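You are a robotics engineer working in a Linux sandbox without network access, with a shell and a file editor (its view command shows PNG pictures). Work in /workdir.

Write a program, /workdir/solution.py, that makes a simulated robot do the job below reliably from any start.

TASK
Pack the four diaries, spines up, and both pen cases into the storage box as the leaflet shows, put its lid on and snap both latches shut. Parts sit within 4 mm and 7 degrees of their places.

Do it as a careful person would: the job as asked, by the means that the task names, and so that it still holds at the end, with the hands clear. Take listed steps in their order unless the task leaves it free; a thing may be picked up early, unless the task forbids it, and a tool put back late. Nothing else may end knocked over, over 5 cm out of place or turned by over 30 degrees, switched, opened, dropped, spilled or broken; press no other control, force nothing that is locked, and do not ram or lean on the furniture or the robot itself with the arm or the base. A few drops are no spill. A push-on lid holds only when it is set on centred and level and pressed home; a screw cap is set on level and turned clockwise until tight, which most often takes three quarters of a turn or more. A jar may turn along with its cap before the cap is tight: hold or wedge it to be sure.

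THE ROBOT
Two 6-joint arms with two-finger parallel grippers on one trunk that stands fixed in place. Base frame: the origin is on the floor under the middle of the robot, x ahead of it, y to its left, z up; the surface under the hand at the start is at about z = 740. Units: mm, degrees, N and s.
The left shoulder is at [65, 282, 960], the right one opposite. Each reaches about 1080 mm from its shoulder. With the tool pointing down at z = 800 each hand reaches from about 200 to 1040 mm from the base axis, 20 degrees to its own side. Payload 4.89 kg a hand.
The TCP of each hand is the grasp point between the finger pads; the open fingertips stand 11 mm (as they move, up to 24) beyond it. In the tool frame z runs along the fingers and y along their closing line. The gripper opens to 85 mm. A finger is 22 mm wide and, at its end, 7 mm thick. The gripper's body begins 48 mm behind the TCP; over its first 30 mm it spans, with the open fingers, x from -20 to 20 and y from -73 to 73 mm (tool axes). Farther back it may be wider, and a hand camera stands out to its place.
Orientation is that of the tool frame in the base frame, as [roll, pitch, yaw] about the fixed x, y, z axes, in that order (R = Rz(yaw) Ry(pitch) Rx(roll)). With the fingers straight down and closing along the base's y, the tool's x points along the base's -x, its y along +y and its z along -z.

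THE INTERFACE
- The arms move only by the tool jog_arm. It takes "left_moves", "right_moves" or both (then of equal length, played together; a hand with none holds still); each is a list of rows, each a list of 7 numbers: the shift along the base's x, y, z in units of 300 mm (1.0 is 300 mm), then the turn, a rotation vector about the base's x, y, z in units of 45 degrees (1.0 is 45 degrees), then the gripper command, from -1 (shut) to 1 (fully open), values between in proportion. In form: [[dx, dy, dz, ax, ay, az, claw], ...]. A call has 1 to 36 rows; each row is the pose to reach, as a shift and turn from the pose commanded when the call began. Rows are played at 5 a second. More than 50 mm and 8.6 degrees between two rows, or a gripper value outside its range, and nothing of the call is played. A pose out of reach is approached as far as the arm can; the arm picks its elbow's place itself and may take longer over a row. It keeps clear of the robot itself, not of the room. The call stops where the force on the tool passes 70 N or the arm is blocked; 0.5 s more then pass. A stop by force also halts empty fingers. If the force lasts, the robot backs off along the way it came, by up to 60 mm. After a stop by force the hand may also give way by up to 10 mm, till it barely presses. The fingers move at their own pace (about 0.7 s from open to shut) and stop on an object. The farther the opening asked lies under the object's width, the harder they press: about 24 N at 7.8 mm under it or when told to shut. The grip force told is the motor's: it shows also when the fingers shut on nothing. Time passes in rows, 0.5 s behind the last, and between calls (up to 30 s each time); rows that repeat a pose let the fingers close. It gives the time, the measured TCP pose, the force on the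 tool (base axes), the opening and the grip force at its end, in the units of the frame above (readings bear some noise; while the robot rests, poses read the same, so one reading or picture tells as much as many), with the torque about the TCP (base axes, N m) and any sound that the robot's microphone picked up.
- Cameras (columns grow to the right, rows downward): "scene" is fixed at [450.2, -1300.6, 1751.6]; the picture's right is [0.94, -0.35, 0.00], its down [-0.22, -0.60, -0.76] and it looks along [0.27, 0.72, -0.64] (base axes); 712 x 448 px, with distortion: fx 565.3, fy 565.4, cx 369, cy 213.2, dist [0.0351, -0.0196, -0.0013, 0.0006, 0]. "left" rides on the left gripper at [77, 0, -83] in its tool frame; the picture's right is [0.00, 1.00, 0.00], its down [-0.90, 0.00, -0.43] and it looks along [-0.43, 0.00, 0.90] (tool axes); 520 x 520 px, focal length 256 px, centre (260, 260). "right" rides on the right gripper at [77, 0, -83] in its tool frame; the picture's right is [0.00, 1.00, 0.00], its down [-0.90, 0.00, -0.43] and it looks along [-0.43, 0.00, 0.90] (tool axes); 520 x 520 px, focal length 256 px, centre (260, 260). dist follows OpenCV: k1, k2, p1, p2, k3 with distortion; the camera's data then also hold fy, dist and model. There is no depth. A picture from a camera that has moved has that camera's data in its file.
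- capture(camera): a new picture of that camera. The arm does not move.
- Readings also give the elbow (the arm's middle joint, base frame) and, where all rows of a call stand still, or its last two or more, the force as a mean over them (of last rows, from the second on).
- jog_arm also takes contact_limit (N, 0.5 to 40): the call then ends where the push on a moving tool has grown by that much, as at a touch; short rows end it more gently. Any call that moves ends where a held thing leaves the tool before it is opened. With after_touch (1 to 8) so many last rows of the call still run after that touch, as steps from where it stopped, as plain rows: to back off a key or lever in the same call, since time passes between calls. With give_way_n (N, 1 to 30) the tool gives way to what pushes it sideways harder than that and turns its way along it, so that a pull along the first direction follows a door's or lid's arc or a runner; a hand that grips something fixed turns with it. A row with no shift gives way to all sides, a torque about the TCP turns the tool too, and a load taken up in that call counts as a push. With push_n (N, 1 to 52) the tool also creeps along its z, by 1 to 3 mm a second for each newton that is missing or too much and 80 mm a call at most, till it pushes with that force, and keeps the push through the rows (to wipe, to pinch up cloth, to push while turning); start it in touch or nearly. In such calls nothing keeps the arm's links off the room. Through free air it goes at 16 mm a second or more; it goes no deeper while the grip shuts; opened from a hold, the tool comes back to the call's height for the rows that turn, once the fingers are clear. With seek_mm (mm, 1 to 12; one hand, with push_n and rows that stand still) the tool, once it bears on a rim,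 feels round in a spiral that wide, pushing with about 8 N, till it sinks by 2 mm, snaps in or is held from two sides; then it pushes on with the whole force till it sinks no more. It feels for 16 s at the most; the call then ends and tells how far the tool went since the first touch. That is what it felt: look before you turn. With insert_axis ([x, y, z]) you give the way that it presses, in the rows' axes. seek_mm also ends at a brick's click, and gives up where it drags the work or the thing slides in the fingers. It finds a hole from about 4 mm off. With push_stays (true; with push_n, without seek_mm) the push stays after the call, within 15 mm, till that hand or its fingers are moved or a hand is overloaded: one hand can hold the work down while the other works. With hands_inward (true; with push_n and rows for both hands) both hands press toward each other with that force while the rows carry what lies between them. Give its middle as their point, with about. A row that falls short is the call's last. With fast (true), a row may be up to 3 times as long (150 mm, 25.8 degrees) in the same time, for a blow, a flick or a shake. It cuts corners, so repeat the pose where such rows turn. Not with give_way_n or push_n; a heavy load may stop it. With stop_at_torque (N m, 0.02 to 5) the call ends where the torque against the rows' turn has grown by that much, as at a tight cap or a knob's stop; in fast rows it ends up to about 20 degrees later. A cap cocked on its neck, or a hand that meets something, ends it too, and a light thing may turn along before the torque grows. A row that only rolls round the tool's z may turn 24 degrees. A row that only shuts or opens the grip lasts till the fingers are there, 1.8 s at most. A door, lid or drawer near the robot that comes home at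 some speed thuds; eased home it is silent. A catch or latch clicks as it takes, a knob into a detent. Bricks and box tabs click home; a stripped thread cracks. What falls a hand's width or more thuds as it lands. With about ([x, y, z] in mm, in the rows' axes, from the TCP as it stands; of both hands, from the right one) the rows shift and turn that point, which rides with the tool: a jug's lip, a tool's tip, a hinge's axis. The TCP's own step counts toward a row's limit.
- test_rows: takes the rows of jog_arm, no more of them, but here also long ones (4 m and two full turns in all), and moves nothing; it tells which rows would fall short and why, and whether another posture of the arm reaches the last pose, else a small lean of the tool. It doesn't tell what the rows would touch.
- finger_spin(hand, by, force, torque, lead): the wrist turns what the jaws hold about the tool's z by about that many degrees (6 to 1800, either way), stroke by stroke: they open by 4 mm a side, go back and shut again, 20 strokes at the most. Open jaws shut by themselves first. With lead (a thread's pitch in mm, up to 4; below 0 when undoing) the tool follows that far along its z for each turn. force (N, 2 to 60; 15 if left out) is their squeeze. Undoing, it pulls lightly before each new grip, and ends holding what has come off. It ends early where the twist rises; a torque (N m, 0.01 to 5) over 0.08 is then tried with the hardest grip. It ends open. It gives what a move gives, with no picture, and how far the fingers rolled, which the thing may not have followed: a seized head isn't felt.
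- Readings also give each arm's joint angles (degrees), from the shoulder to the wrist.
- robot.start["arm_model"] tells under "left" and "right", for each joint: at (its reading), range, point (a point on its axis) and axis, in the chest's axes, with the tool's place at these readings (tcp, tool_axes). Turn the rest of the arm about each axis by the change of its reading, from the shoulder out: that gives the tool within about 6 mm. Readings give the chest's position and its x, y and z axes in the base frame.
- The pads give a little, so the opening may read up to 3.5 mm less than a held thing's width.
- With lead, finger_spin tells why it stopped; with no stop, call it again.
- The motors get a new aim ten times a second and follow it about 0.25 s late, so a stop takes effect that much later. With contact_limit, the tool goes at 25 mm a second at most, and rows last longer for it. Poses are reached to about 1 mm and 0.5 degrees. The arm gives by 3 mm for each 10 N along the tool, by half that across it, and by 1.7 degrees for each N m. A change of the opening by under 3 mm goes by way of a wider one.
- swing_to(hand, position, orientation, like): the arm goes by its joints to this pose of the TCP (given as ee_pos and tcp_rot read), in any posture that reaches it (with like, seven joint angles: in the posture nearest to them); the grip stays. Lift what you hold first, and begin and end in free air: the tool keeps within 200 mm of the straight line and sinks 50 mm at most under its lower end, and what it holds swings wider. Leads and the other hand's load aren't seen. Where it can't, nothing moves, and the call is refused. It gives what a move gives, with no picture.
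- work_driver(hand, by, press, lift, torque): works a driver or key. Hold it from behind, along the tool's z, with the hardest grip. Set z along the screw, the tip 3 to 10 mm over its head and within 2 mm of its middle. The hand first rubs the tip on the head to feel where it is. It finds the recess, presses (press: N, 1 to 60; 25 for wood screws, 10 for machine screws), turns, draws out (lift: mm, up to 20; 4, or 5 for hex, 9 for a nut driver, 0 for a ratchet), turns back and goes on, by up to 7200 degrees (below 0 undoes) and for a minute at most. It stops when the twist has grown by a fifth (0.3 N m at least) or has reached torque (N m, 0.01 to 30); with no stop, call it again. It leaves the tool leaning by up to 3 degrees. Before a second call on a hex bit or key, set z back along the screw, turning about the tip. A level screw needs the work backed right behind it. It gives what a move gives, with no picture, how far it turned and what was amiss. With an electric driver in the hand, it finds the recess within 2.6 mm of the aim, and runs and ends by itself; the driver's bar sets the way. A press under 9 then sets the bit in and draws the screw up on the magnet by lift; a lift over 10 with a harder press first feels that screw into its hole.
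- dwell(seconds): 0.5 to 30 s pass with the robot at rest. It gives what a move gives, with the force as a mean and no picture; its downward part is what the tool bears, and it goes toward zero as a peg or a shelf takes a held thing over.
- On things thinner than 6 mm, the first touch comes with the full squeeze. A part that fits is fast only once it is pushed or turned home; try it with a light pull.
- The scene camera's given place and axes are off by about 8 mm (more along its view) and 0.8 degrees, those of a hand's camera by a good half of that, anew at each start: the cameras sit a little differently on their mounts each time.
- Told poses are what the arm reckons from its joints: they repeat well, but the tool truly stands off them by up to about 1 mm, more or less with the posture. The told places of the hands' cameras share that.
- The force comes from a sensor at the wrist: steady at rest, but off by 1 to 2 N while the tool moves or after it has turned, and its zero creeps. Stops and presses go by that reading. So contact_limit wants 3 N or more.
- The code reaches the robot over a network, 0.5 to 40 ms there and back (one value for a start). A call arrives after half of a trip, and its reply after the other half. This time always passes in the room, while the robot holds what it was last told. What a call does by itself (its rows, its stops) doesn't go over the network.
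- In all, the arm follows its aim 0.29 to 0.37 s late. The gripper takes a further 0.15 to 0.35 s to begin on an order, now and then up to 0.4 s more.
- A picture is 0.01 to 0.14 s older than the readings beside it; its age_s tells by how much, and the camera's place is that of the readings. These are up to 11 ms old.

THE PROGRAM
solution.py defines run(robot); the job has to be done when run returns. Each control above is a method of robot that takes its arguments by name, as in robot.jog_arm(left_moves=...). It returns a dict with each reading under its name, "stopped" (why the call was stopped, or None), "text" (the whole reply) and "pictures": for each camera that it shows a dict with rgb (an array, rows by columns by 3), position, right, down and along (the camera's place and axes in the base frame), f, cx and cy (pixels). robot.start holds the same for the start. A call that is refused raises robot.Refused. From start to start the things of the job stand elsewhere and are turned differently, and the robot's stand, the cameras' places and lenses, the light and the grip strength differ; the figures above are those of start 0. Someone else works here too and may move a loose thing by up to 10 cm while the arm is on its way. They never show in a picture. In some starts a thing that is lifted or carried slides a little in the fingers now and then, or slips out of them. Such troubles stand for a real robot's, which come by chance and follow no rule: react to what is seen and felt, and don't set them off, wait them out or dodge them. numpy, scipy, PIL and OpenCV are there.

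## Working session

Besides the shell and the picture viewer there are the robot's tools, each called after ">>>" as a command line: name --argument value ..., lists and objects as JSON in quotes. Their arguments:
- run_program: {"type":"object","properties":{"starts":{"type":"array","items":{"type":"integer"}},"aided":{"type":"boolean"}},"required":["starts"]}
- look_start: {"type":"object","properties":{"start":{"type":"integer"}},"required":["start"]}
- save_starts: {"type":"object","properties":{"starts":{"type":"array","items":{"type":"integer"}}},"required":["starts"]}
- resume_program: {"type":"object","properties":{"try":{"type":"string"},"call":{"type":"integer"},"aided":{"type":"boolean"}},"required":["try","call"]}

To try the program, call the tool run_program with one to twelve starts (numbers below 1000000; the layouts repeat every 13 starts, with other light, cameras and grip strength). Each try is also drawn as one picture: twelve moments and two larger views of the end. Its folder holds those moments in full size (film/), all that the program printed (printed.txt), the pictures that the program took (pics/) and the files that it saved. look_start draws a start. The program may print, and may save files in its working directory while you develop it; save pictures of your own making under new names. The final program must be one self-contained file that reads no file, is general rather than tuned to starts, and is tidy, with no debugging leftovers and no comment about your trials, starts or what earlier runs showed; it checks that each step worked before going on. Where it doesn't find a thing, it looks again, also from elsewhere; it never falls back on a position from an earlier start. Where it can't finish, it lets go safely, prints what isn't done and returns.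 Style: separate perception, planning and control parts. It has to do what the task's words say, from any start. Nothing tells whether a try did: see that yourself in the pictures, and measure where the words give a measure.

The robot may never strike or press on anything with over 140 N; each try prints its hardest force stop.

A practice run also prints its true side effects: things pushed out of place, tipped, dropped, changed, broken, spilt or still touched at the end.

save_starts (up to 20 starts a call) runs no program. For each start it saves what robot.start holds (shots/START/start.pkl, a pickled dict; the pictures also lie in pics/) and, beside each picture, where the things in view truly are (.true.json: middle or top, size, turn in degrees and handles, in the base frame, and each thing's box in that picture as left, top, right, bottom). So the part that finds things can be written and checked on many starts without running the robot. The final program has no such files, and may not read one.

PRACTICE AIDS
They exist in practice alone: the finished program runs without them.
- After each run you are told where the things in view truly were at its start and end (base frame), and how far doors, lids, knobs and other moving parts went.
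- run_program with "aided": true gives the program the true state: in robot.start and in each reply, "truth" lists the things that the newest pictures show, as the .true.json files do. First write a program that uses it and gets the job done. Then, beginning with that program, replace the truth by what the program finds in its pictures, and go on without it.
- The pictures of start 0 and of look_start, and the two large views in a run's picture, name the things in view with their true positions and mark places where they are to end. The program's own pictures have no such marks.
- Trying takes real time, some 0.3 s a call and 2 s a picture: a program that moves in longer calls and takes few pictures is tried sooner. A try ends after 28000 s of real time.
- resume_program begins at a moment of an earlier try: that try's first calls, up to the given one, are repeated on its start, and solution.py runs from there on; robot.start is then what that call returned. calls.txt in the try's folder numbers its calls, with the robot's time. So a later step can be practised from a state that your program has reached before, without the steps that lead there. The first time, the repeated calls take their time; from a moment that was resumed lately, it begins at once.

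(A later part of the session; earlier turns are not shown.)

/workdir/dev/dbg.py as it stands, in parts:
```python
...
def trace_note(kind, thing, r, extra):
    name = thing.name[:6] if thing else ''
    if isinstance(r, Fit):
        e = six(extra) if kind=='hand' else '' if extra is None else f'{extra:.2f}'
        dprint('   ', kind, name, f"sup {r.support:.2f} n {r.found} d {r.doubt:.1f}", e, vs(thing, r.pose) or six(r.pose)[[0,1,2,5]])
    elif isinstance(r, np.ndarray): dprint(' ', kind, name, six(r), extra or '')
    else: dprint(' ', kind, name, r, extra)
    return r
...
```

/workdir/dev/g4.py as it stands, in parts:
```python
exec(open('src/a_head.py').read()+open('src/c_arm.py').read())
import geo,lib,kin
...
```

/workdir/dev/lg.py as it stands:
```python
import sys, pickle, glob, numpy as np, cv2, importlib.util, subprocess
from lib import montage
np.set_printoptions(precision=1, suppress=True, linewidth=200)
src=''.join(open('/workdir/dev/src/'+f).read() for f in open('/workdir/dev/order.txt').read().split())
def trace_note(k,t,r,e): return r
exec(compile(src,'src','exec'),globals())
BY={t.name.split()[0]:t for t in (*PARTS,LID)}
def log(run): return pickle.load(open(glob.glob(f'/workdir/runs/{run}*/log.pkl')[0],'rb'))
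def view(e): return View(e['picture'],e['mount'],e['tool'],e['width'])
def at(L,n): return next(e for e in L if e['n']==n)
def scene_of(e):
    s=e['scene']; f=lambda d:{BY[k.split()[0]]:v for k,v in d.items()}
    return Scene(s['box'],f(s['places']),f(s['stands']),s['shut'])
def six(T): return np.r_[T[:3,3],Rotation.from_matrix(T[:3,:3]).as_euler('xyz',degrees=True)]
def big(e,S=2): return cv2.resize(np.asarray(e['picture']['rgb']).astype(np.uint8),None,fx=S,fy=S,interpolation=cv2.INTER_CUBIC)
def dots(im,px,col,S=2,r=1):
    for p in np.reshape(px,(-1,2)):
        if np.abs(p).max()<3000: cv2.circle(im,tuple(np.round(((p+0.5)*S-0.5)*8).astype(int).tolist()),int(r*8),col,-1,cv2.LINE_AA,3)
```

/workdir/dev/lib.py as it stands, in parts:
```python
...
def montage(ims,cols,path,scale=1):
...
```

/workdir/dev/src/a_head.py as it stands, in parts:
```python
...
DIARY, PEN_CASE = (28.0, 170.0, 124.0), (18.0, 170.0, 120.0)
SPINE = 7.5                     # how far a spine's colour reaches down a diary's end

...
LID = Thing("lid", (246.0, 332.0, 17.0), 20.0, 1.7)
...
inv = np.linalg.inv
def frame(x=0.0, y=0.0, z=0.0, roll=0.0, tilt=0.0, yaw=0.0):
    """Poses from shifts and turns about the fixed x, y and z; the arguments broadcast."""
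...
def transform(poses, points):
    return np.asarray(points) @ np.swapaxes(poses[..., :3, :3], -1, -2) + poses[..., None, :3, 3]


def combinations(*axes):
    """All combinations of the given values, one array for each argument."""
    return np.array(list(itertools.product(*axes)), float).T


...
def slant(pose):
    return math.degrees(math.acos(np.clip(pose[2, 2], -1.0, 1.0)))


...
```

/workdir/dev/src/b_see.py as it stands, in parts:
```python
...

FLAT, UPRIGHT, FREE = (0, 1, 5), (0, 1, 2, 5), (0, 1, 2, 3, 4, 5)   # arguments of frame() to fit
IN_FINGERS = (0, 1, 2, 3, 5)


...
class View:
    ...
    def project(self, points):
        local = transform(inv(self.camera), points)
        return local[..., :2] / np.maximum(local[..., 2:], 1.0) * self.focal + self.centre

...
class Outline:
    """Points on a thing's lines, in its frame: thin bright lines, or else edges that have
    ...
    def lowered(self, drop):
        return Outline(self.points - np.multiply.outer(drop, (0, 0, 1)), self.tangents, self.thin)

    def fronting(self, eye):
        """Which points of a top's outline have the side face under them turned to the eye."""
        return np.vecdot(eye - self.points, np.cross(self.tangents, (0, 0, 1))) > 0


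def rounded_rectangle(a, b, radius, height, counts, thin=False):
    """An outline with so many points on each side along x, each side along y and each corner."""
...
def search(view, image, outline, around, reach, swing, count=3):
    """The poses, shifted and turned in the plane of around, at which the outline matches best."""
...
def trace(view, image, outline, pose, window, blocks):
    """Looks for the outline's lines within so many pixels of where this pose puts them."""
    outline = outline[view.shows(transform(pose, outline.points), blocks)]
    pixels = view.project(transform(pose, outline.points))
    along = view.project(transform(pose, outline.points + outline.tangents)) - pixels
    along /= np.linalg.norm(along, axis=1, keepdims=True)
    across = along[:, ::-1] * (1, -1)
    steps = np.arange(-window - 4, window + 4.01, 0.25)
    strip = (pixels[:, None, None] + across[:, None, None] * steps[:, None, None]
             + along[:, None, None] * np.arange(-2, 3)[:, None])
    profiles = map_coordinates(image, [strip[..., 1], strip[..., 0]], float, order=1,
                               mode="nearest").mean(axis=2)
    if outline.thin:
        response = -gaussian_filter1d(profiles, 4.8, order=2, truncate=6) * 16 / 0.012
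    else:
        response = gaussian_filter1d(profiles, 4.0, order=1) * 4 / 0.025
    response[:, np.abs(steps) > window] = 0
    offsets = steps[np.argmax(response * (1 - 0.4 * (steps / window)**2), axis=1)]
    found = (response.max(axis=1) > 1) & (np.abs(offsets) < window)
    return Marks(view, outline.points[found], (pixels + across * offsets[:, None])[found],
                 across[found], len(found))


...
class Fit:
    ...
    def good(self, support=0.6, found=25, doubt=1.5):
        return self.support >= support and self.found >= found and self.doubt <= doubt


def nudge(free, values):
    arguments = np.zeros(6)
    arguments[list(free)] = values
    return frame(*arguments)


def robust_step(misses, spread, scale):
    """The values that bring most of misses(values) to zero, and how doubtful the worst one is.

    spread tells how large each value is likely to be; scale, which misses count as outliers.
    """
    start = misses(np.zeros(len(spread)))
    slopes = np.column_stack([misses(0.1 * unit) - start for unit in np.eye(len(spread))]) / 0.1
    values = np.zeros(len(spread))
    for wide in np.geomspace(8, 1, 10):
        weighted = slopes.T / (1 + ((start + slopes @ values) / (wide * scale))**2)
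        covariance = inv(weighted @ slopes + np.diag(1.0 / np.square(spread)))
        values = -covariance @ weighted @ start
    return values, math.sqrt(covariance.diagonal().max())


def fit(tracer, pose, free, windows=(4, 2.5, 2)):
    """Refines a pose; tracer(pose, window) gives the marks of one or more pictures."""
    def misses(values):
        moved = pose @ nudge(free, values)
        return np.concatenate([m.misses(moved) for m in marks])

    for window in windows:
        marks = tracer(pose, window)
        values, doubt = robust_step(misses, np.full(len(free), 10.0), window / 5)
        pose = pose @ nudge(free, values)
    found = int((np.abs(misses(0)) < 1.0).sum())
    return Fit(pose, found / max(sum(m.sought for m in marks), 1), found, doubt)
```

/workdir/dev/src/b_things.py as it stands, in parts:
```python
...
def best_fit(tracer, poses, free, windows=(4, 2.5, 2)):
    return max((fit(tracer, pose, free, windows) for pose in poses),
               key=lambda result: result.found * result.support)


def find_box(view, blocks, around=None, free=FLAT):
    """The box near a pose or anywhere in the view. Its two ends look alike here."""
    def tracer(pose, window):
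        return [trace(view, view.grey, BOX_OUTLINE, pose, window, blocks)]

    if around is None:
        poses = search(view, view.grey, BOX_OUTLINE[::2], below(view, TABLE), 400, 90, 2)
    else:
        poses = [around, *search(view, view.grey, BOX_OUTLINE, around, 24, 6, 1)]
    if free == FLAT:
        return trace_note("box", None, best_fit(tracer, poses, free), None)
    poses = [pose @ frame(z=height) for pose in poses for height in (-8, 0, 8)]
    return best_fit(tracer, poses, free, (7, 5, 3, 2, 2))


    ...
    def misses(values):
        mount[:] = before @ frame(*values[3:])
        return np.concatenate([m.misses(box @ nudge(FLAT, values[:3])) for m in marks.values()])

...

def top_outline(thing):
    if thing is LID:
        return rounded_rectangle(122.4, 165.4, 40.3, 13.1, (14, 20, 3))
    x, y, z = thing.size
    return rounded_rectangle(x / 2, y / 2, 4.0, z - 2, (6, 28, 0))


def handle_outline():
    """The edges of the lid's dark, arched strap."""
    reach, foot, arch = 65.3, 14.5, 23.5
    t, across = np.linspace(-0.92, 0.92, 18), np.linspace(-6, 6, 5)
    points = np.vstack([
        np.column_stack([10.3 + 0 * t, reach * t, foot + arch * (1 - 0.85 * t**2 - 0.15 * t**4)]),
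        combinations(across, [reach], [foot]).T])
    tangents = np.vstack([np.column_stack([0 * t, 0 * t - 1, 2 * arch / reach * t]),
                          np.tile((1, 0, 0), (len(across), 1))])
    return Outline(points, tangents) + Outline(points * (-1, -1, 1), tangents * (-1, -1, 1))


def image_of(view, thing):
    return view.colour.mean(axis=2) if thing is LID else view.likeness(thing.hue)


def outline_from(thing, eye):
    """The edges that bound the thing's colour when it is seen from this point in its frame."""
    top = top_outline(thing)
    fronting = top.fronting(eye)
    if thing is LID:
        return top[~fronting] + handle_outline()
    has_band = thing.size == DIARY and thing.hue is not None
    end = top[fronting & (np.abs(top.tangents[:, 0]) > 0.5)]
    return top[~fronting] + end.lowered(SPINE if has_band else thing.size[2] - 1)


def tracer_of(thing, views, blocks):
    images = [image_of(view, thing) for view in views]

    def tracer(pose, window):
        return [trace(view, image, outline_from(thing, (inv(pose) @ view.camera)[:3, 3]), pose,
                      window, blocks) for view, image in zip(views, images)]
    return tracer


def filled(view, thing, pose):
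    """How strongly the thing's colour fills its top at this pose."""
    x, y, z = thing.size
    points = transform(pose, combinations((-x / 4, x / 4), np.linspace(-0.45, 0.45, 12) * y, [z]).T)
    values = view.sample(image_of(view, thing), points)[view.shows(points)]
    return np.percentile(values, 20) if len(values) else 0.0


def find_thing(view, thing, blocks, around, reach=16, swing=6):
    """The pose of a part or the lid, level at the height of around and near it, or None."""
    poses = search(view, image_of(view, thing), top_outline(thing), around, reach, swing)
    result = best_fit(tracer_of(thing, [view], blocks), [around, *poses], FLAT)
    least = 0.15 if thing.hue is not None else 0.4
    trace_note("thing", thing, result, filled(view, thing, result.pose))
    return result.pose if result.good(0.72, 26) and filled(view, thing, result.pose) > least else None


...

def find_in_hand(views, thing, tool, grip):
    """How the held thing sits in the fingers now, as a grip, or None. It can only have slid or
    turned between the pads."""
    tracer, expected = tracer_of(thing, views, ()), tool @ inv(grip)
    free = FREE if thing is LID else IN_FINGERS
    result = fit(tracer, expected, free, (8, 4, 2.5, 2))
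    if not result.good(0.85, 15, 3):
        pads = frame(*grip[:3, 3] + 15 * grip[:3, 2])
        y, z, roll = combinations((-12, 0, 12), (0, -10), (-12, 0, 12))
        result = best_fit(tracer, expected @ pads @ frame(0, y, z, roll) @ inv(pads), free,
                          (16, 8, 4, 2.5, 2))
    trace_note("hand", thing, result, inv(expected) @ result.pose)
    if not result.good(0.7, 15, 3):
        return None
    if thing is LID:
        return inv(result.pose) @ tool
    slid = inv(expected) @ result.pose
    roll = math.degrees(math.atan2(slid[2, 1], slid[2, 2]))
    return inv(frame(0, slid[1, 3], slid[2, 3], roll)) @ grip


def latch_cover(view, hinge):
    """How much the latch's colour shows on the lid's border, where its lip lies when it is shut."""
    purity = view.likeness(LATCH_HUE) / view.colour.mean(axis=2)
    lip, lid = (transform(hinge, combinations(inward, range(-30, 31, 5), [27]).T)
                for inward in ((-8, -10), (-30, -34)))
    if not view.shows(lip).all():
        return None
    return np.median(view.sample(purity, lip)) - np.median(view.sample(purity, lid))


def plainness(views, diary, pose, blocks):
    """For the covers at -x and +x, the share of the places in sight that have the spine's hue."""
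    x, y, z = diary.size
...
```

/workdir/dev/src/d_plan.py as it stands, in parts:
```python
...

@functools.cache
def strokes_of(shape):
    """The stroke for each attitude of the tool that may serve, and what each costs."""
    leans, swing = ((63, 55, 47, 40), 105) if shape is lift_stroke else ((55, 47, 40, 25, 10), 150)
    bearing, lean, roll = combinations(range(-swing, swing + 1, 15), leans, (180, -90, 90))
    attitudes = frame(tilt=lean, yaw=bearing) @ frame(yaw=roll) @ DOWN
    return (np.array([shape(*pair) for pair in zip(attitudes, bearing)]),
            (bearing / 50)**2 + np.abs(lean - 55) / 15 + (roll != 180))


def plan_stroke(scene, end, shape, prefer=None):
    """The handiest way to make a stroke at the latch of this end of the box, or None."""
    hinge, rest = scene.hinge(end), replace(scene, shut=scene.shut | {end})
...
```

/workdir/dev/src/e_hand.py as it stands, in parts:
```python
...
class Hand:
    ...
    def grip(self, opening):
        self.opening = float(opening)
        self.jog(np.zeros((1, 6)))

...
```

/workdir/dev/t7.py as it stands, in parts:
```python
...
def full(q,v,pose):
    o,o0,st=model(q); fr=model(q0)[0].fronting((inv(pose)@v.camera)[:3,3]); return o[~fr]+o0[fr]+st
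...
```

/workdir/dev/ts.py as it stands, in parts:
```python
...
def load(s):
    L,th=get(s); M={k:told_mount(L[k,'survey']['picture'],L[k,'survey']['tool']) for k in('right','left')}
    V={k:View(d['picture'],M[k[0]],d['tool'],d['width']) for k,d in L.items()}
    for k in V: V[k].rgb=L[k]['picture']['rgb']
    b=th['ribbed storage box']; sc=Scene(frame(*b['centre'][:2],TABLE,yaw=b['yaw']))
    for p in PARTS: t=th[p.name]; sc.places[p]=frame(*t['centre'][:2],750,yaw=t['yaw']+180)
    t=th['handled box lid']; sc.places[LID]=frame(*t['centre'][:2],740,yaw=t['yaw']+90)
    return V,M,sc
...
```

```bash
cd /workdir/dev; cat > ed.py <<'EOF'
def sub(f,a,b):
    f=f if '/' in f or f=='dbg.py' else 'src/'+f
    s=open(f).read(); assert s.count(a)==1,(f,a,s.count(a)); open(f,'w').write(s.replace(a,b))
def swap(f,start,end,new):
    f='src/'+f; s=open(f).read(); assert s.count(start)==1,(f,start,s.count(start)); i=s.index(start); j=s.index(end,i+1) if end else len(s)
    open(f,'w').write(s[:i]+new+s[j:])
EOF
python - <<'EOF'
from lg import *
import glob
H=[]
for d in sorted(glob.glob('/workdir/runs/01[56]*')):
    L=log(d.split('/')[-1]+'/../'+d.split('/')[-1][:-0 or None]) if 0 else pickle.load(open(d+'/log.pkl','rb'))
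    cnt={}
    for k,e in enumerate(L):
        if 'held' in e:
            cnt[e['held']]=cnt.get(e['held'],0)+1
            if e['held']=='lid' and '015' in d: continue
            if cnt[e['held']]<=3 or cnt[e['held']]%4==0:
                e['run']=d.split('/')[-1]
                if e['held']=='lid': e['second']=L[k+1]
                H.append(e)
pickle.dump(H,open('/tmp/held.pkl','wb')); print(len(H))
sel=[e for e in H if e['held'][:3] in('yel','gre')][::7][:8]+[e for e in H if e['held']=='lid'][:3:2]
montage([big(e,1) for e in sel]+[big(e['second'],1) for e in sel[-2:]],4,'/tmp/m.png',0.8)
EOF
```

```text
197
```

View /tmp/m.png

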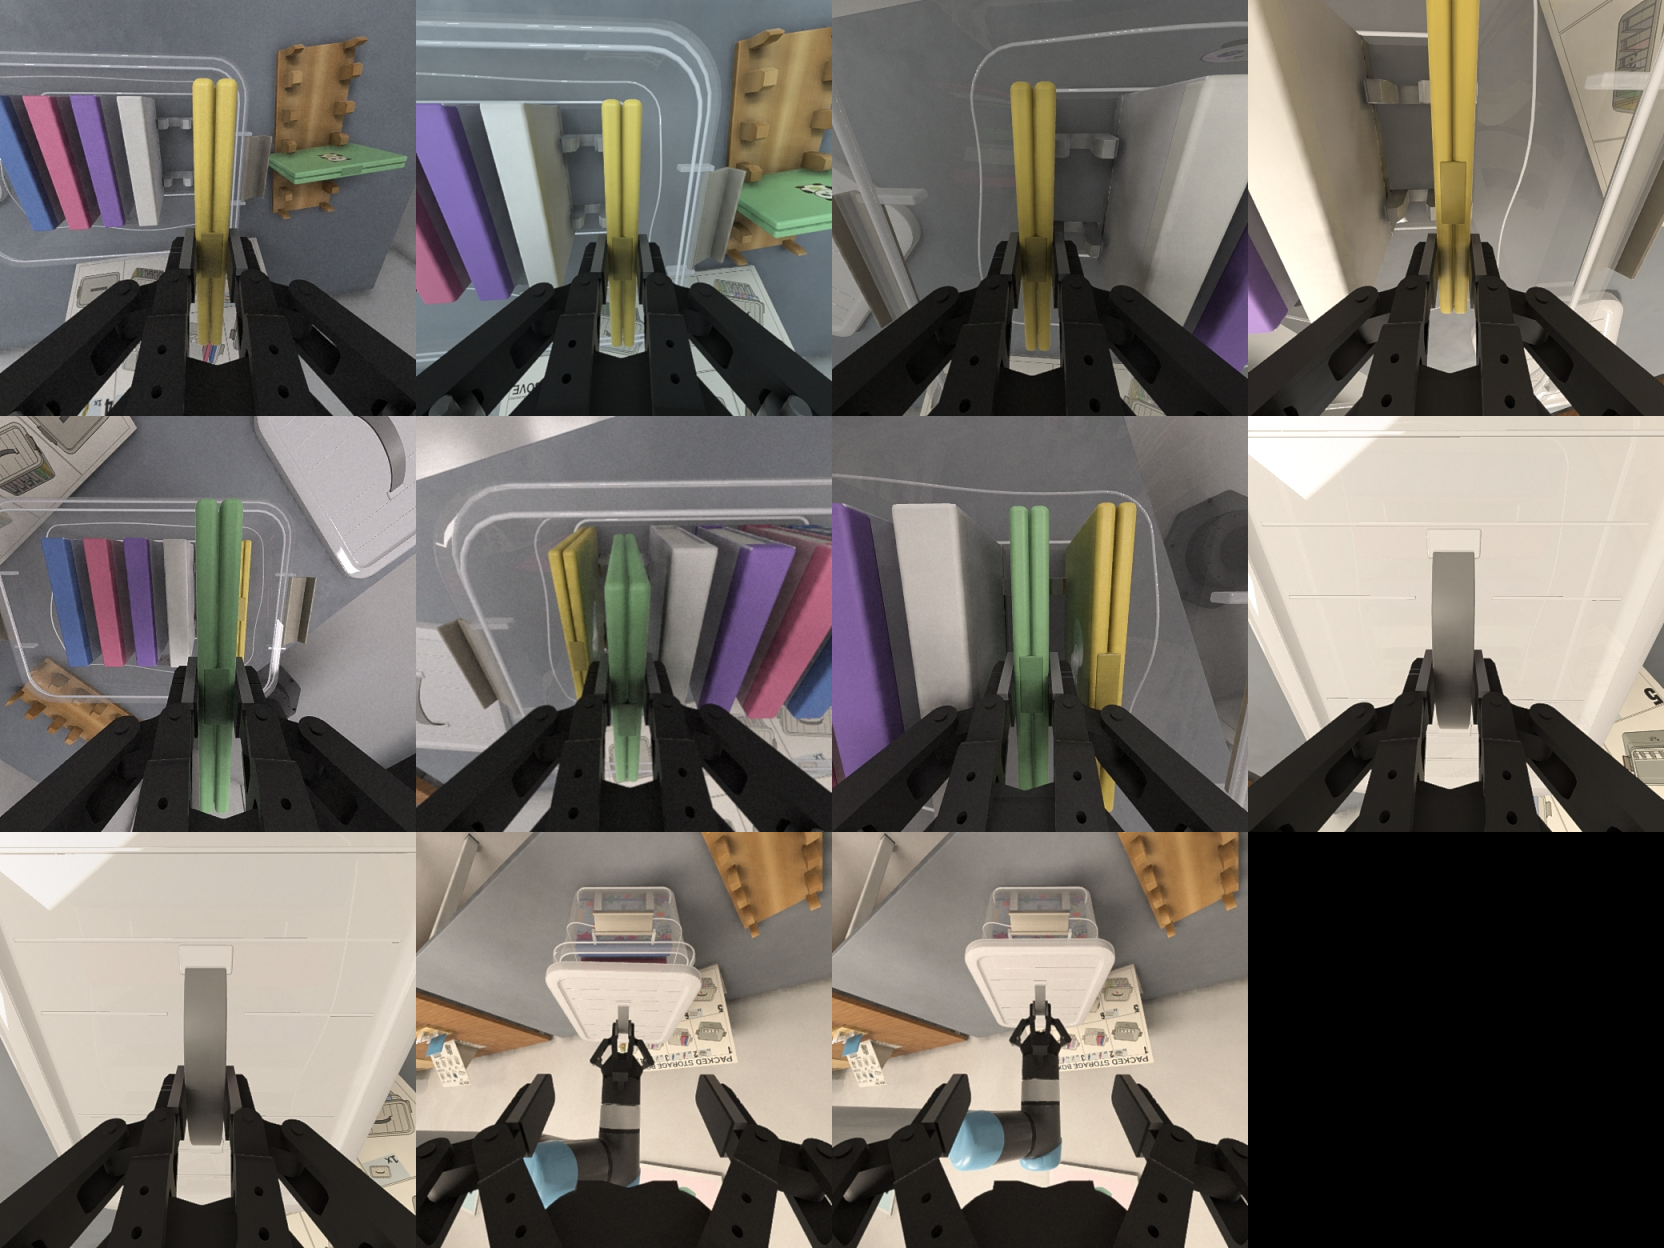

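```bash
cd /workdir/dev; python - <<'EOF'
from ed import *
sub('b_see.py',"""FLAT, UPRIGHT, FREE = (0, 1, 5), (0, 1, 2, 5), (0, 1, 2, 3, 4, 5)   # arguments of frame() to fit
IN_FINGERS = (0, 1, 2, 3, 5)
""","""# How far a fit may move a pose, by the arguments of frame().
FLAT = dict(x=10, y=10, yaw=10)
FREE = dict(x=10, y=10, z=10, roll=10, tilt=10, yaw=10)
IN_FINGERS = dict(x=0.3, y=8, z=8, roll=8, yaw=0.1)
""")
swap('b_see.py',"def nudge(","def robust_step",'''def nudge(free, values):
    return frame(**dict(zip(free, values)))


''')
sub('b_see.py',"np.full(len(free), 10.0), window / 5)","list(free.values()), window / 5)")
sub('b_see.py',"np.abs(misses(0))","np.abs(misses(()))")
swap('b_see.py',"    profiles = map_coordinates(image","    response[:, np.abs(steps)",'''    profiles = np.array([
        map_coordinates(channel, [strip[..., 1], strip[..., 0]], float, order=1, mode="nearest")
        for channel in np.moveaxis(np.atleast_3d(image), 2, 0)]).mean(axis=3)
    if outline.thin:
        response = -gaussian_filter1d(profiles[0], 4.8, order=2, truncate=6) * 16 / 0.012
    else:
        slopes = gaussian_filter1d(profiles, 4.0, order=1) * 4 / 0.025
        response = slopes[0] if image.ndim == 2 else np.linalg.norm(slopes, axis=0)
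''')
sub('b_see.py','''where this pose puts them."""''','''where this pose puts them.

    In a colour image any change of colour counts as an edge.
    """''')
sub('b_see.py','''    def fronting(self, eye):''','''    def bulged(self, eye, radius):
        """Where edges rounded about these lines turn away from the eye."""
        normals = np.cross(self.tangents, eye - self.points)
        normals /= np.linalg.norm(normals, axis=1, keepdims=True)
        return Outline(self.points + radius * normals, self.tangents)

    def fronting(self, eye):''')
sub('b_things.py',"if free == FLAT:","if free is FLAT:")
swap('b_things.py',"def top_outline(thing):","def handle_outline",'''def top_outline(thing, inset=0.0):
    if thing is LID:
        return rounded_rectangle(122.4, 165.4, 40.3, 13.1, (14, 20, 3))
    x, y, z = thing.size
    return rounded_rectangle(x / 2 - inset, y / 2 - inset, ROUNDING - inset, z - ROUNDING,
                             (8, 28, 0))


''')
swap('b_things.py',"def outline_from(","def filled(",'''def outline_from(thing, eye):
    """The edges that bound the thing's colour when it is seen from this point in its frame."""
    behind = ~top_outline(thing).fronting(eye)
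    if thing is LID:
        return top_outline(thing)[behind] + handle_outline()
    top, (x, y, z) = top_outline(thing, ROUNDING), thing.size
    end = top[~behind & (np.abs(top.tangents[:, 0]) > 0.5)]
    outline = top[behind] + end.lowered((SPINE if thing.size == DIARY else z) - ROUNDING)
    if len(end.points) and (thing.size == PEN_CASE or thing.hue is None):
        for side in (1, -1):
            if side * eye[0] < x / 2:
                corner = np.array([side, np.sign(eye[1])]) * (x / 2 - ROUNDING, y / 2 - ROUNDING)
                points = combinations(*corner[:, None], z - np.geomspace(8, 80, 8)).T
                outline += Outline(points, 0 * points - (0, 0, np.sign(corner.prod())))
    return outline.bulged(eye, ROUNDING)


def tracer_of(thing, views, images, blocks):
    def tracer(pose, window):
        return [trace(view, image, outline_from(thing, (inv(pose) @ view.camera)[:3, 3]), pose,
                      window, blocks) for view, image in zip(views, images)]
    return tracer


''')
sub('b_things.py',"""    poses = search(view, image_of(view, thing), top_outline(thing), around, reach, swing)
    result = best_fit(tracer_of(thing, [view], blocks), [around, *poses], FLAT)""","""    image = image_of(view, thing)
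    poses = search(view, image, top_outline(thing), around, reach, swing)
    result = best_fit(tracer_of(thing, [view], [image], blocks), [around, *poses], FLAT)""")
sub('b_things.py',"""    tracer, expected = tracer_of(thing, views, ()), tool @ inv(grip)
""","""    white = thing is not LID and thing.hue is None
    images = [np.log(view.colour) if white else image_of(view, thing) for view in views]
    tracer, expected = tracer_of(thing, views, images, ()), tool @ inv(grip)
""")
sub('a_head.py',"SPINE = 7.5 ","ROUNDING = 4.0                  # of a part's edges\nSPINE = 12.0")
EOF
cat > th.py <<'EOF'
import lg
from lg import *
H=pickle.load(open('/tmp/held.pkl','rb'))
last={}
def tn(k,t,r,e): last['r']=r; return r
lg.trace_note=tn
def evaluate(sel,show=None):
    rows={}
    for k,e in enumerate(H):
        th=BY[e['held'].split()[0]]
        if not sel(th): continue
        views=[view(e)]+([view(e['second'])] if th is LID else [])
        g=lg.find_in_hand(views,th,e['tool'],e['nominal']); r=last['r']
        t=e['truth']['handled box lid' if th is LID else th.name]; h=19.7 if th is LID else th.size[2]/2
        P=e['tool']@inv(e['nominal']); Q=r.pose
        eye=(inv(P)@views[0].camera)[:3,3]
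        e0=transform(inv(P),[t['centre']])[0]-(0,0,h); e1=transform(inv(Q),[t['centre']])[0]-(0,0,h)
        rows.setdefault((th.name[:5],bool(abs(eye[1])>85)),[]).append([e1[0],e1[1]*np.sign(eye[1]),e1[2],six(inv(P)@Q)[3]*np.sign(eye[1]),r.support])
        if show and (np.abs(e1).max()>show or g is None): print(k,e['run'],e['n'],th.name[:5],'nominal err',e0,'fit err',e1,f'roll {six(inv(P)@Q)[3]:.1f} tilt {t["tilt"]}/{slant(Q):.1f} sup {r.support:.2f} n {r.found} d {r.doubt:.1f}',g is None)
    for k,v in sorted(rows.items()): print(k,len(v),'med',np.median(v,axis=0),'mad',np.median(np.abs(v-np.median(v,axis=0)),axis=0))
if __name__=='__main__': evaluate(lambda t:True,float(sys.argv[1]))
EOF
python th.py 4
```

```text
10 015_start1 161 purpl nominal err [-0.2 -0.4 -0.1] fit err [-0.1 -0.8  1. ] roll 0.1 tilt 6/5.9 sup 1.00 n 30 d 3.1 True
13 015_start1 183 white nominal err [-0.8 -0.  -0.4] fit err [-0.2 -7.5 -3.2] roll -3.4 tilt 8/10.9 sup 0.81 n 38 d 0.5 False
25 015_start3 81 pink  nominal err [-0.3  0.2 -0.9] fit err [-0.5 -2.7  2.8] roll 2.4 tilt 10/7.5 sup 1.00 n 32 d 4.0 True
26 015_start3 83 pink  nominal err [-0.2  0.7 -0.7] fit err [-0.2 -0.  -0.2] roll -0.2 tilt 3/3.1 sup 1.00 n 32 d 3.7 True
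27 015_start3 86 pink  nominal err [ 0.1  0.7 -0.6] fit err [ 0.1 -0.5  0.5] roll 0.4 tilt 0/0.4 sup 1.00 n 32 d 3.8 True
28 015_start3 101 purpl nominal err [0.5 0.8 0.2] fit err [ 0.4 -0.4  2.5] roll 1.0 tilt 1/1.2 sup 1.00 n 28 d 3.4 True
29 015_start3 103 purpl nominal err [0.  0.1 0.4] fit err [ 0.1 -0.8  1. ] roll 0.8 tilt 0/0.5 sup 1.00 n 26 d 3.7 True
30 015_start3 106 purpl nominal err [0.2 0.1 0.1] fit err [ 0.3 -0.6  0.7] roll 0.6 tilt 0/0.4 sup 1.00 n 26 d 3.7 True
31 015_start3 121 white nominal err [ 0.7  0.8 -0.7] fit err [ 0.8  0.  -0.1] roll -0.4 tilt 1/0.7 sup 1.00 n 30 d 3.5 True
32 015_start3 123 white nominal err [ 0.9  0.5 -0.5] fit err [  1.  -10.4  -1. ] roll -1.2 tilt 0/0.9 sup 0.94 n 32 d 3.1 True
33 015_start3 126 white nominal err [ 0.   0.5 -0.3] fit err [ 0.1  0.1 -0.5] roll -0.5 tilt 0/0.6 sup 1.00 n 30 d 3.5 True
37 015_start3 171 green nominal err [ 0.4  0.5 -0.4] fit err [ 0.4 -1.1  4.6] roll 1.8 tilt 0/1.9 sup 0.94 n 32 d 2.5 False
39 015_start3 176 green nominal err [ 0.9  0.  -0.5] fit err [ 1.  -1.3  4.2] roll 1.5 tilt 0/1.5 sup 0.94 n 33 d 2.4 False
58 015_start4 214 green nominal err [-0.1 -1.4 -1.1] fit err [-0.2 -2.2  1. ] roll -0.7 tilt 1/1.4 sup 0.67 n 40 d 0.9 True
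65 016_start0 96 pink  nominal err [-0.2 -0.2 -0.2] fit err [-0.1 -0.  -0. ] roll -0.2 tilt 0/0.5 sup 1.00 n 26 d 3.6 True
67 016_start0 115 purpl nominal err [-0.2  0.7  0.4] fit err [-0.4  0.8 -0.3] roll -0.8 tilt 1/0.5 sup 1.00 n 28 d 3.2 True
68 016_start0 118 purpl nominal err [-0.1 -0.1 -0.1] fit err [-0.3 -0.2 -0.5] roll -0.7 tilt 0/0.6 sup 1.00 n 28 d 3.2 True
70 016_start0 141 white nominal err [-0.3 -0.3  0.4] fit err [-0.3 -4.7  4.4] roll 5.0 tilt 0/4.8 sup 0.96 n 43 d 0.7 False
71 016_start0 147 white nominal err [ 0.3 -1.1 -0.2] fit err [ 0.3 -5.6  3.6] roll 5.1 tilt 0/5.1 sup 0.93 n 42 d 0.7 False
72 016_start0 181 white nominal err [ 0.3 -0.6 -0.1] fit err [ 0.1 -0.1  0.3] roll -0.5 tilt 4/3.5 sup 0.93 n 26 d 3.4 True
80 016_start0 264 lid nominal err [-0.1  0.3  0.4] fit err [-0.4  0.1 -0.5] roll 0.2 tilt 1/1.1 sup 0.69 n 103 d 0.2 True
81 016_start0 270 lid nominal err [-0.1  0.   0.7] fit err [-0.2 -0.  -0.3] roll 0.1 tilt 0/0.2 sup 0.68 n 101 d 0.2 True
85 016_start12 118 pink  nominal err [ 0.9 -1.9 -0.1] fit err [ 1.1 -1.6  2.7] roll -0.1 tilt 1/0.3 sup 1.00 n 29 d 3.2 True
86 016_start12 124 pink  nominal err [ 0.3 -2.1  0.7] fit err [ 0.2 -1.7 -0.4] roll -0.2 tilt 1/0.1 sup 1.00 n 26 d 3.8 True
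87 016_start12 130 pink  nominal err [ 0.6 -2.   0.4] fit err [ 0.6 -0.7 -1.7] roll -1.1 tilt 1/0.8 sup 1.00 n 26 d 3.8 True
92 016_start12 215 white nominal err [-0.5 -0.8 -0.3] fit err [-0.4  2.3 -3.8] roll -3.0 tilt 1/3.0 sup 0.93 n 28 d 3.1 True
113 016_start2 119 white nominal err [-0.7 -2.4 -5.2] fit err [-0.9  0.  -1.4] roll 0.8 tilt 1/0.6 sup 0.61 n 37 d 0.3 True
116 016_start2 128 white nominal err [-0.2 -2.7 -5.6] fit err [-0.3  0.3 -1.1] roll 0.1 tilt 0/0.5 sup 0.68 n 41 d 0.3 True
117 016_start2 139 white nominal err [-0.5 -2.6 -5.4] fit err [-0.2  0.8 -0.7] roll -1.1 tilt 0/1.0 sup 0.67 n 41 d 0.4 True
118 016_start2 151 white nominal err [ 0.  -1.7 -5.5] fit err [-0.   8.2 -2.1] roll -21.9 tilt 0/21.5 sup 0.71 n 45 d 0.5 False
135 016_start5 127 white nominal err [ 0.2 -2.5 -0.8] fit err [-0.  -3.2 -1.8] roll -1.1 tilt 2/1.5 sup 0.67 n 35 d 0.6 True
174 016_start8 85 blue  nominal err [ 0.5 -0.8  0.2] fit err [ 0.7 -1.   0.8] roll -0.3 tilt 1/0.6 sup 1.00 n 30 d 3.9 True
175 016_start8 87 blue  nominal err [-0.2 -0.8  0.2] fit err [-0.  -1.2  1.1] roll 0.1 tilt 0/0.4 sup 1.00 n 30 d 4.0 True
176 016_start8 90 blue  nominal err [ 0.7 -0.5  0.1] fit err [ 0.9 -0.2  0.3] roll -0.7 tilt 1/0.8 sup 1.00 n 30 d 3.9 True
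181 016_start8 176 pink  nominal err [ 0.   0.1 -0.3] fit err [-0.1  1.9  2.1] roll -1.8 tilt 0/1.9 sup 1.00 n 30 d 3.9 True
182 016_start8 197 purpl nominal err [-0.7 -0.5 -0.7] fit err [-0.7  0.1  1. ] roll -0.8 tilt 4/4.5 sup 1.00 n 30 d 3.7 True
183 016_start8 199 purpl nominal err [-0.1 -1.  -0.8] fit err [ 0.1 -0.   0.1] roll -1.0 tilt 1/2.0 sup 1.00 n 30 d 3.8 True
184 016_start8 202 purpl nominal err [ 0.6 -0.8 -1. ] fit err [ 0.8 -0.2  0.3] roll -0.6 tilt 0/0.5 sup 1.00 n 30 d 3.7 True
('blue ', False) 36 med [ 0.2 -0.6  1.   0.   1. ] mad [0.4 0.4 0.3 0.3 0. ]
('green', False) 12 med [ 0.1 -0.5  1.   0.9  0.9] mad [0.3 0.8 0.8 0.5 0. ]
('green', True) 10 med [-0.2  0.7  2.3 -0.4  0.9] mad [0.5 0.4 0.8 0.2 0. ]
('lid', False) 12 med [ 0.  -0.1 -0.7  0.1  0.8] mad [0.3 0.2 0.2 0.1 0. ]
('pink ', False) 18 med [-0.1 -0.5  0.5  0.1  1. ] mad [0.3 0.5 0.7 0.4 0. ]
('pink ', True) 30 med [-0.1 -0.7  0.6  1.3  1. ] mad [0.4 0.4 0.3 1.3 0. ]
('purpl', False) 24 med [-0.2 -0.2  0.4 -0.   1. ] mad [0.3 0.2 0.4 0.5 0. ]
('white', False) 13 med [-0.2  0.  -0.3 -0.8  1. ] mad [0.3 0.2 0.6 0.8 0. ]
('white', True) 21 med [-0.4 -1.  -0.1  0.7  0.8] mad [0.3 0.9 0.5 0.4 0. ]
('yello', False) 21 med [-0.1 -0.1  1.4  0.2  1. ] mad [0.2 0.2 0.2 0.2 0. ]
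```

```bash
cd /workdir/dev; cat > thv.py <<'EOF'
from th import *
ims=[]
for k in map(int,sys.argv[1:]):
    e=H[k]; th=BY[e['held'].split()[0]]; v=view(e)
    g=lg.find_in_hand([v],th,e['tool'],e['nominal']); r=last['r']; im=big(e)
    for P,col in ((e['tool']@inv(e['nominal']),(0,0,255)),(r.pose,(255,0,0))):
        dots(im,v.project(transform(P,outline_from(th,(inv(P)@v.camera)[:3,3]).points)),col,r=1.5)
    ims.append(im[:960,320:720])
montage(ims,4,'/tmp/m.png')
EOF
python thv.py 13 70 113 118
```

```text
(no output)
```

View /tmp/m.png

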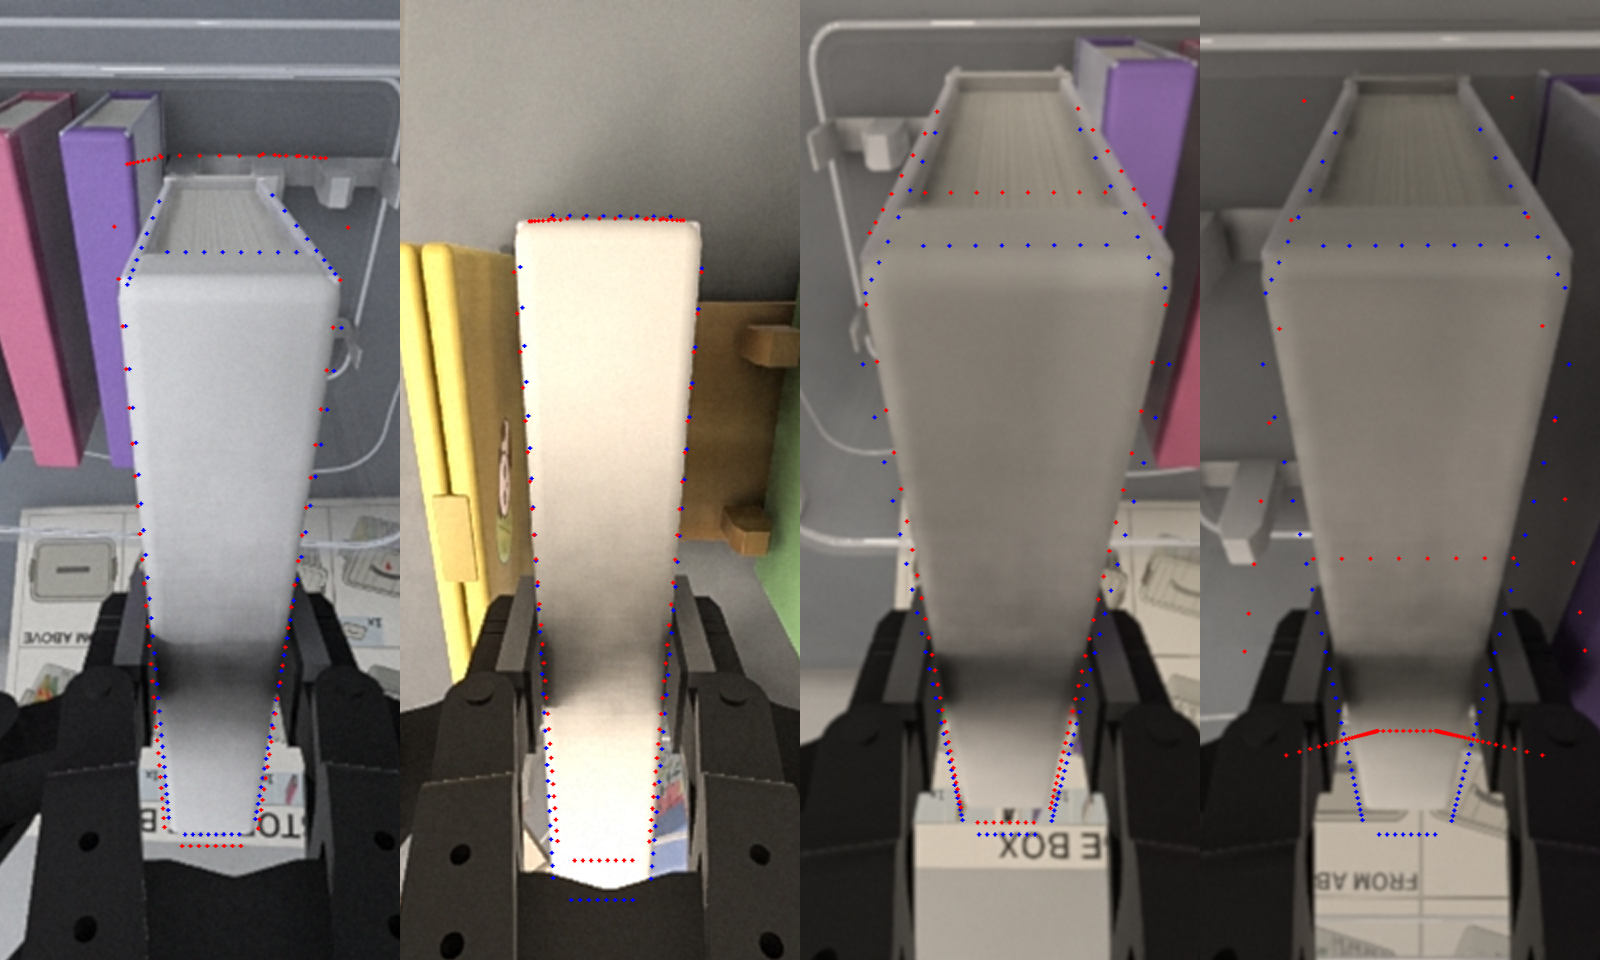

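```bash
cd /workdir/dev; python - <<'EOF'
from ed import *
sub('b_see.py','''    def fronting(self, eye):''','''    def thinned(self, eye, count):
        """So many of its evenly spaced points, picked to look evenly spaced from the eye."""
        rays = self.points - eye
        lengths = np.linalg.norm(np.cross(self.tangents, rays), axis=1) / np.vecdot(rays, rays)
        lengths = np.cumsum(lengths * (1 + np.abs(self.tangents[:, 0])))    # short ends count twice
        return self[np.searchsorted(lengths, (np.arange(count) + 0.5) / count * lengths[-1])]

    def fronting(self, eye):''')
swap('b_things.py',"def top_outline(","def handle_outline",'''@functools.cache
def top_outline(thing, inset=0.0, spacing=5.0):
    if thing is LID:
        return rounded_rectangle(122.4, 165.4, 40.3, 13.1, (14, 20, 3))
    x, y, z = thing.size
    counts = [round((length - 2 * ROUNDING) / spacing) for length in (x, y)]
    return rounded_rectangle(x / 2 - inset, y / 2 - inset, ROUNDING - inset, z - ROUNDING,
                             (*counts, 0))


@functools.cache
''')
swap('b_things.py',"def outline_from(","def tracer_of(",'''def outline_from(thing, eye):
    """The edges that bound the thing's colour when it is seen from this point in its frame."""
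    top, (x, y, z) = top_outline(thing, ROUNDING, 1.0), thing.size
    fronting = top.fronting(eye)
    if thing is LID:
        return top[~fronting] + handle_outline()
    outline = top[~fronting].bulged(eye, ROUNDING)
    end = top[fronting & (np.abs(top.tangents[:, 0]) > 0.5)]
    if abs(eye[1]) < y / 2 + 2:
        return (outline + end.bulged(eye, ROUNDING)).thinned(eye, 80)
    outline += end.lowered((SPINE if thing.size == DIARY else z - ROUNDING) - ROUNDING).bulged(
        eye, ROUNDING)
    for side in (1, -1):
        if side * eye[0] < x / 2 and (thing.size == PEN_CASE or thing.hue is None):
            radius = ROUNDING if thing.size == PEN_CASE else 0.0
            corner = np.array([side, np.sign(eye[1])]) * (x / 2 - radius, y / 2 - radius)
            points = combinations(*corner[:, None], np.arange(40, z - 6)).T
            outline += Outline(points, 0 * points - (0, 0, np.sign(corner.prod()))).bulged(eye, radius)
    return outline.thinned(eye, 80)


''')
swap('b_things.py',"def find_in_hand(","def latch_cover",'''def find_in_hand(views, thing, tool, grip):
    """How the held thing sits in the fingers now, as a grip, or None if that can't be made out.

    It can only have sunk or swung between the pads, and most likely it has done neither.
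    """
    def change(result):
        moved = inv(expected @ pads) @ result.pose @ pads
        return np.array([2 * moved[1, 3], moved[2, 3], slant(moved)])

    white = thing is not LID and thing.hue is None
    images = [np.log(view.colour) if white else image_of(view, thing) for view in views]
    tracer, expected = tracer_of(thing, views, images, ()), tool @ inv(grip)
    free, pads = FREE if thing is LID else IN_FINGERS, frame(*grip[:3, 3] + 14 * grip[:3, 2])
    results = [fit(tracer, expected, free)]
    if results[0].support < 0.92:
        z, roll = combinations((0, -5, -11), (0, -4, 4, -9, 9, -15, 15, -22, 22))
        results += [fit(tracer, pose, free, (7, 5, 2.5, 2))
                    for pose in expected @ pads @ frame(z=z, roll=roll) @ inv(pads)]
    result = max(results, key=lambda result: result.support * min(result.found / 40, 1)
                 - 0.006 * np.linalg.norm(change(result)))
    trace_note("hand", thing, result, inv(expected) @ result.pose)
    if not result.good(0.6, 25, 6):
        return None
    if thing is LID:
        return inv(result.pose) @ tool
    if (np.abs(change(result)) < (4, 2.5, 2.5)).all():
        return grip
    slid = inv(expected) @ result.pose
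    roll = math.degrees(math.atan2(slid[2, 1], slid[2, 2]))
    return inv(frame(0, slid[1, 3], slid[2, 3], roll)) @ grip


''')
sub('a_head.py',"SPINE = 12.0","SPINE = 11.0")
sub('./th.py',"if show and (np.abs(e1).max()>show or g is None):","if show and (np.abs(e1).max()>show or g is None or (th is not LID and (g is e['nominal'])!=(np.abs(e0).max()<2.7))):")
EOF
time python th.py 3
```

```text
13 015_start1 183 white nominal err [-0.8 -0.  -0.4] fit err [-0.3  0.2  3.5] roll 2.9 tilt 8/5.4 sup 0.81 n 48 d 1.0 False
14 015_start1 185 white nominal err [-0.8  1.   0.5] fit err [-0.4  2.5  1.9] roll 1.2 tilt 3/1.9 sup 0.84 n 43 d 1.0 False
19 015_start1 231 green nominal err [-1.   1.2  0. ] fit err [-0.8  1.2  2.8] roll -0.4 tilt 8/8.5 sup 0.96 n 45 d 0.6 False
25 015_start3 81 pink  nominal err [-0.3  0.2 -0.9] fit err [-0.4 -2.1  1.9] roll 1.3 tilt 10/8.5 sup 1.00 n 37 d 4.0 False
34 015_start3 146 yello nominal err [0.1 0.6 0.1] fit err [ 0.1 -0.4  2.7] roll 0.8 tilt 5/5.0 sup 0.98 n 50 d 2.4 False
37 015_start3 171 green nominal err [ 0.4  0.5 -0.4] fit err [ 0.5 -1.4  4.9] roll 2.1 tilt 0/2.2 sup 0.98 n 46 d 2.7 False
38 015_start3 173 green nominal err [ 0.2  0.  -0.4] fit err [ 0.3 -2.4  4.3] roll 2.7 tilt 0/2.3 sup 0.96 n 45 d 2.6 False
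39 015_start3 176 green nominal err [ 0.9  0.  -0.5] fit err [ 1.  -1.7  4.8] roll 2.2 tilt 0/2.2 sup 0.98 n 47 d 2.5 False
50 015_start4 164 white nominal err [-0.9  0.2 -1. ] fit err [-1.  -3.2 -1.3] roll 2.5 tilt 1/2.8 sup 0.81 n 46 d 0.5 False
52 015_start4 169 white nominal err [-0.4  0.5 -1.1] fit err [-0.1 -0.9  1.1] roll 2.5 tilt 0/2.8 sup 0.75 n 43 d 0.5 False
56 015_start4 210 green nominal err [ 0.  -0.8 -0.9] fit err [ 0.1 -0.3  1.7] roll -0.0 tilt 0/0.0 sup 0.98 n 52 d 0.4 False
58 015_start4 214 green nominal err [-0.1 -1.4 -1.1] fit err [-0.2 -1.4  0.8] roll -0.8 tilt 1/1.4 sup 0.58 n 31 d 0.9 True
59 015_start4 218 green nominal err [ 0.4 -0.9 -0.3] fit err [ 0.4 -0.4  2.5] roll -0.1 tilt 0/0.4 sup 1.00 n 53 d 0.4 False
85 016_start12 118 pink  nominal err [ 0.9 -1.9 -0.1] fit err [ 1.1 -1.8  2.8] roll 0.1 tilt 1/0.1 sup 1.00 n 44 d 2.8 False
92 016_start12 215 white nominal err [-0.5 -0.8 -0.3] fit err [-0.4  1.3 -2.9] roll -1.7 tilt 1/1.7 sup 0.90 n 36 d 2.7 False
116 016_start2 128 white nominal err [-0.2 -2.7 -5.6] fit err [ 0.6 -2.8 -3.8] roll -0.3 tilt 0/0.2 sup 0.79 n 49 d 0.3 False
135 016_start5 127 white nominal err [ 0.2 -2.5 -0.8] fit err [-0.5 -3.4 -4.5] roll 3.3 tilt 2/5.7 sup 0.84 n 43 d 0.9 False
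136 016_start5 130 white nominal err [ 0.2 -2.9 -0.7] fit err [-0.1 -2.3 -1. ] roll -1.9 tilt 0/1.6 sup 0.82 n 49 d 0.3 False
140 016_start5 173 green nominal err [ 0.2  0.6 -0.4] fit err [ 0.4 -0.4  3.2] roll -0.1 tilt 1/0.2 sup 0.96 n 46 d 0.7 False
('blue ', False) 36 med [ 0.2 -0.6  0.9  0.1  1. ] mad [0.4 0.4 0.3 0.3 0. ]
('green', False) 12 med [ 0.1 -0.4  1.   0.8  1. ] mad [0.3 0.9 0.6 0.8 0. ]
('green', True) 10 med [-0.1  0.4  1.7  0.1  1. ] mad [0.5 0.6 0.8 0.5 0. ]
('lid', False) 12 med [ 0.  -0.1 -0.6  0.1  0.8] mad [0.3 0.2 0.3 0.1 0. ]
('pink ', False) 18 med [-0.1 -0.5  0.4  0.   1. ] mad [0.3 0.5 0.6 0.4 0. ]
('pink ', True) 30 med [-0.1 -1.3  0.4  1.3  1. ] mad [0.4 0.5 0.3 1.3 0. ]
('purpl', False) 24 med [-0.2 -0.2  0.3 -0.   1. ] mad [0.3 0.2 0.3 0.4 0. ]
('white', False) 13 med [ 0.  -0.  -0.4 -0.7  1. ] mad [0.5 0.2 0.3 0.5 0. ]
('white', True) 21 med [-0.2  1.9  0.1  1.   0.8] mad [0.3 0.7 0.8 0.6 0. ]
('yello', False) 21 med [-0.1 -0.   1.3  0.3  1. ] mad [0.2 0.3 0.2 0.2 0. ]
real	0m42.413s
user	0m39.960s
sys	0m0.237s
```

```bash
cd /workdir/dev; cat > th2.py <<'EOF'
from th import *
import collections
out=collections.defaultdict(list); cache={}
for run in sorted({e['run'] for e in H}):
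    L=pickle.load(open(f'/workdir/runs/{run}/log.pkl','rb'))
    for k,e in enumerate(H):
        if e['run']!=run or e['held']=='lid': continue
        th=BY[e['held'].split()[0]]
        ref=next(x for x in L if 'grip' in x and np.allclose(x['grip'],e['nominal']) and abs(x['width']-th.grip)<2 and x['truth'][th.name]['held'] is not None and th.name in x['scene']['places'] and not any(th.name in y['scene']['places'] for y in L if x['n']<y['n']<e['n']))
        if (run,ref['n']) not in cache:
            lg.find_in_hand([view(ref)],th,ref['tool'],e['nominal']); cache[run,ref['n']]=inv(ref['tool']@inv(e['nominal']))@last['r'].pose
        bias=cache[run,ref['n']]
        lg.find_in_hand([view(e)],th,e['tool'],e['nominal']); P=e['tool']@inv(e['nominal']); D=inv(P)@last['r'].pose
        e0=transform(inv(P),[e['truth'][th.name]['centre']])[0]-(0,0,th.size[2]/2)
        if np.abs(e0).max()<1.8: out[th.name].append(np.r_[six(D)[1:4],six(D@inv(bias))[1:4]])
for k,v in out.items(): v=np.array(v); print(k,len(v),'rms',np.sqrt((v**2).mean(axis=0)),'max',np.abs(v).max(axis=0))
EOF
python th2.py
```

```text
blue diary 28 rms [0.7 1.2 0.4 1.  0.9 0.5] max [1.5 2.2 1.  2.5 1.9 1.2]
pink diary 24 rms [1.5 1.3 0.7 1.3 1.2 0.6] max [3.7 2.8 1.4 3.8 2.5 1.9]
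purple diary 21 rms [0.9 1.1 0.4 1.4 1.  0.7] max [2.  2.2 0.8 3.  1.9 1.7]
white diary 19 rms [2.6 1.4 1.4 1.9 2.  1.3] max [6.  3.9 2.9 5.  5.  3.8]
yellow pen case 20 rms [1.1 1.4 0.6 0.6 0.3 0.4] max [2.4 2.5 1.3 1.2 0.6 0.7]
green pen case 22 rms [2.  2.5 1.1 2.  1.9 1.4] max [5.4 5.2 2.7 3.8 3.4 3.4]
```

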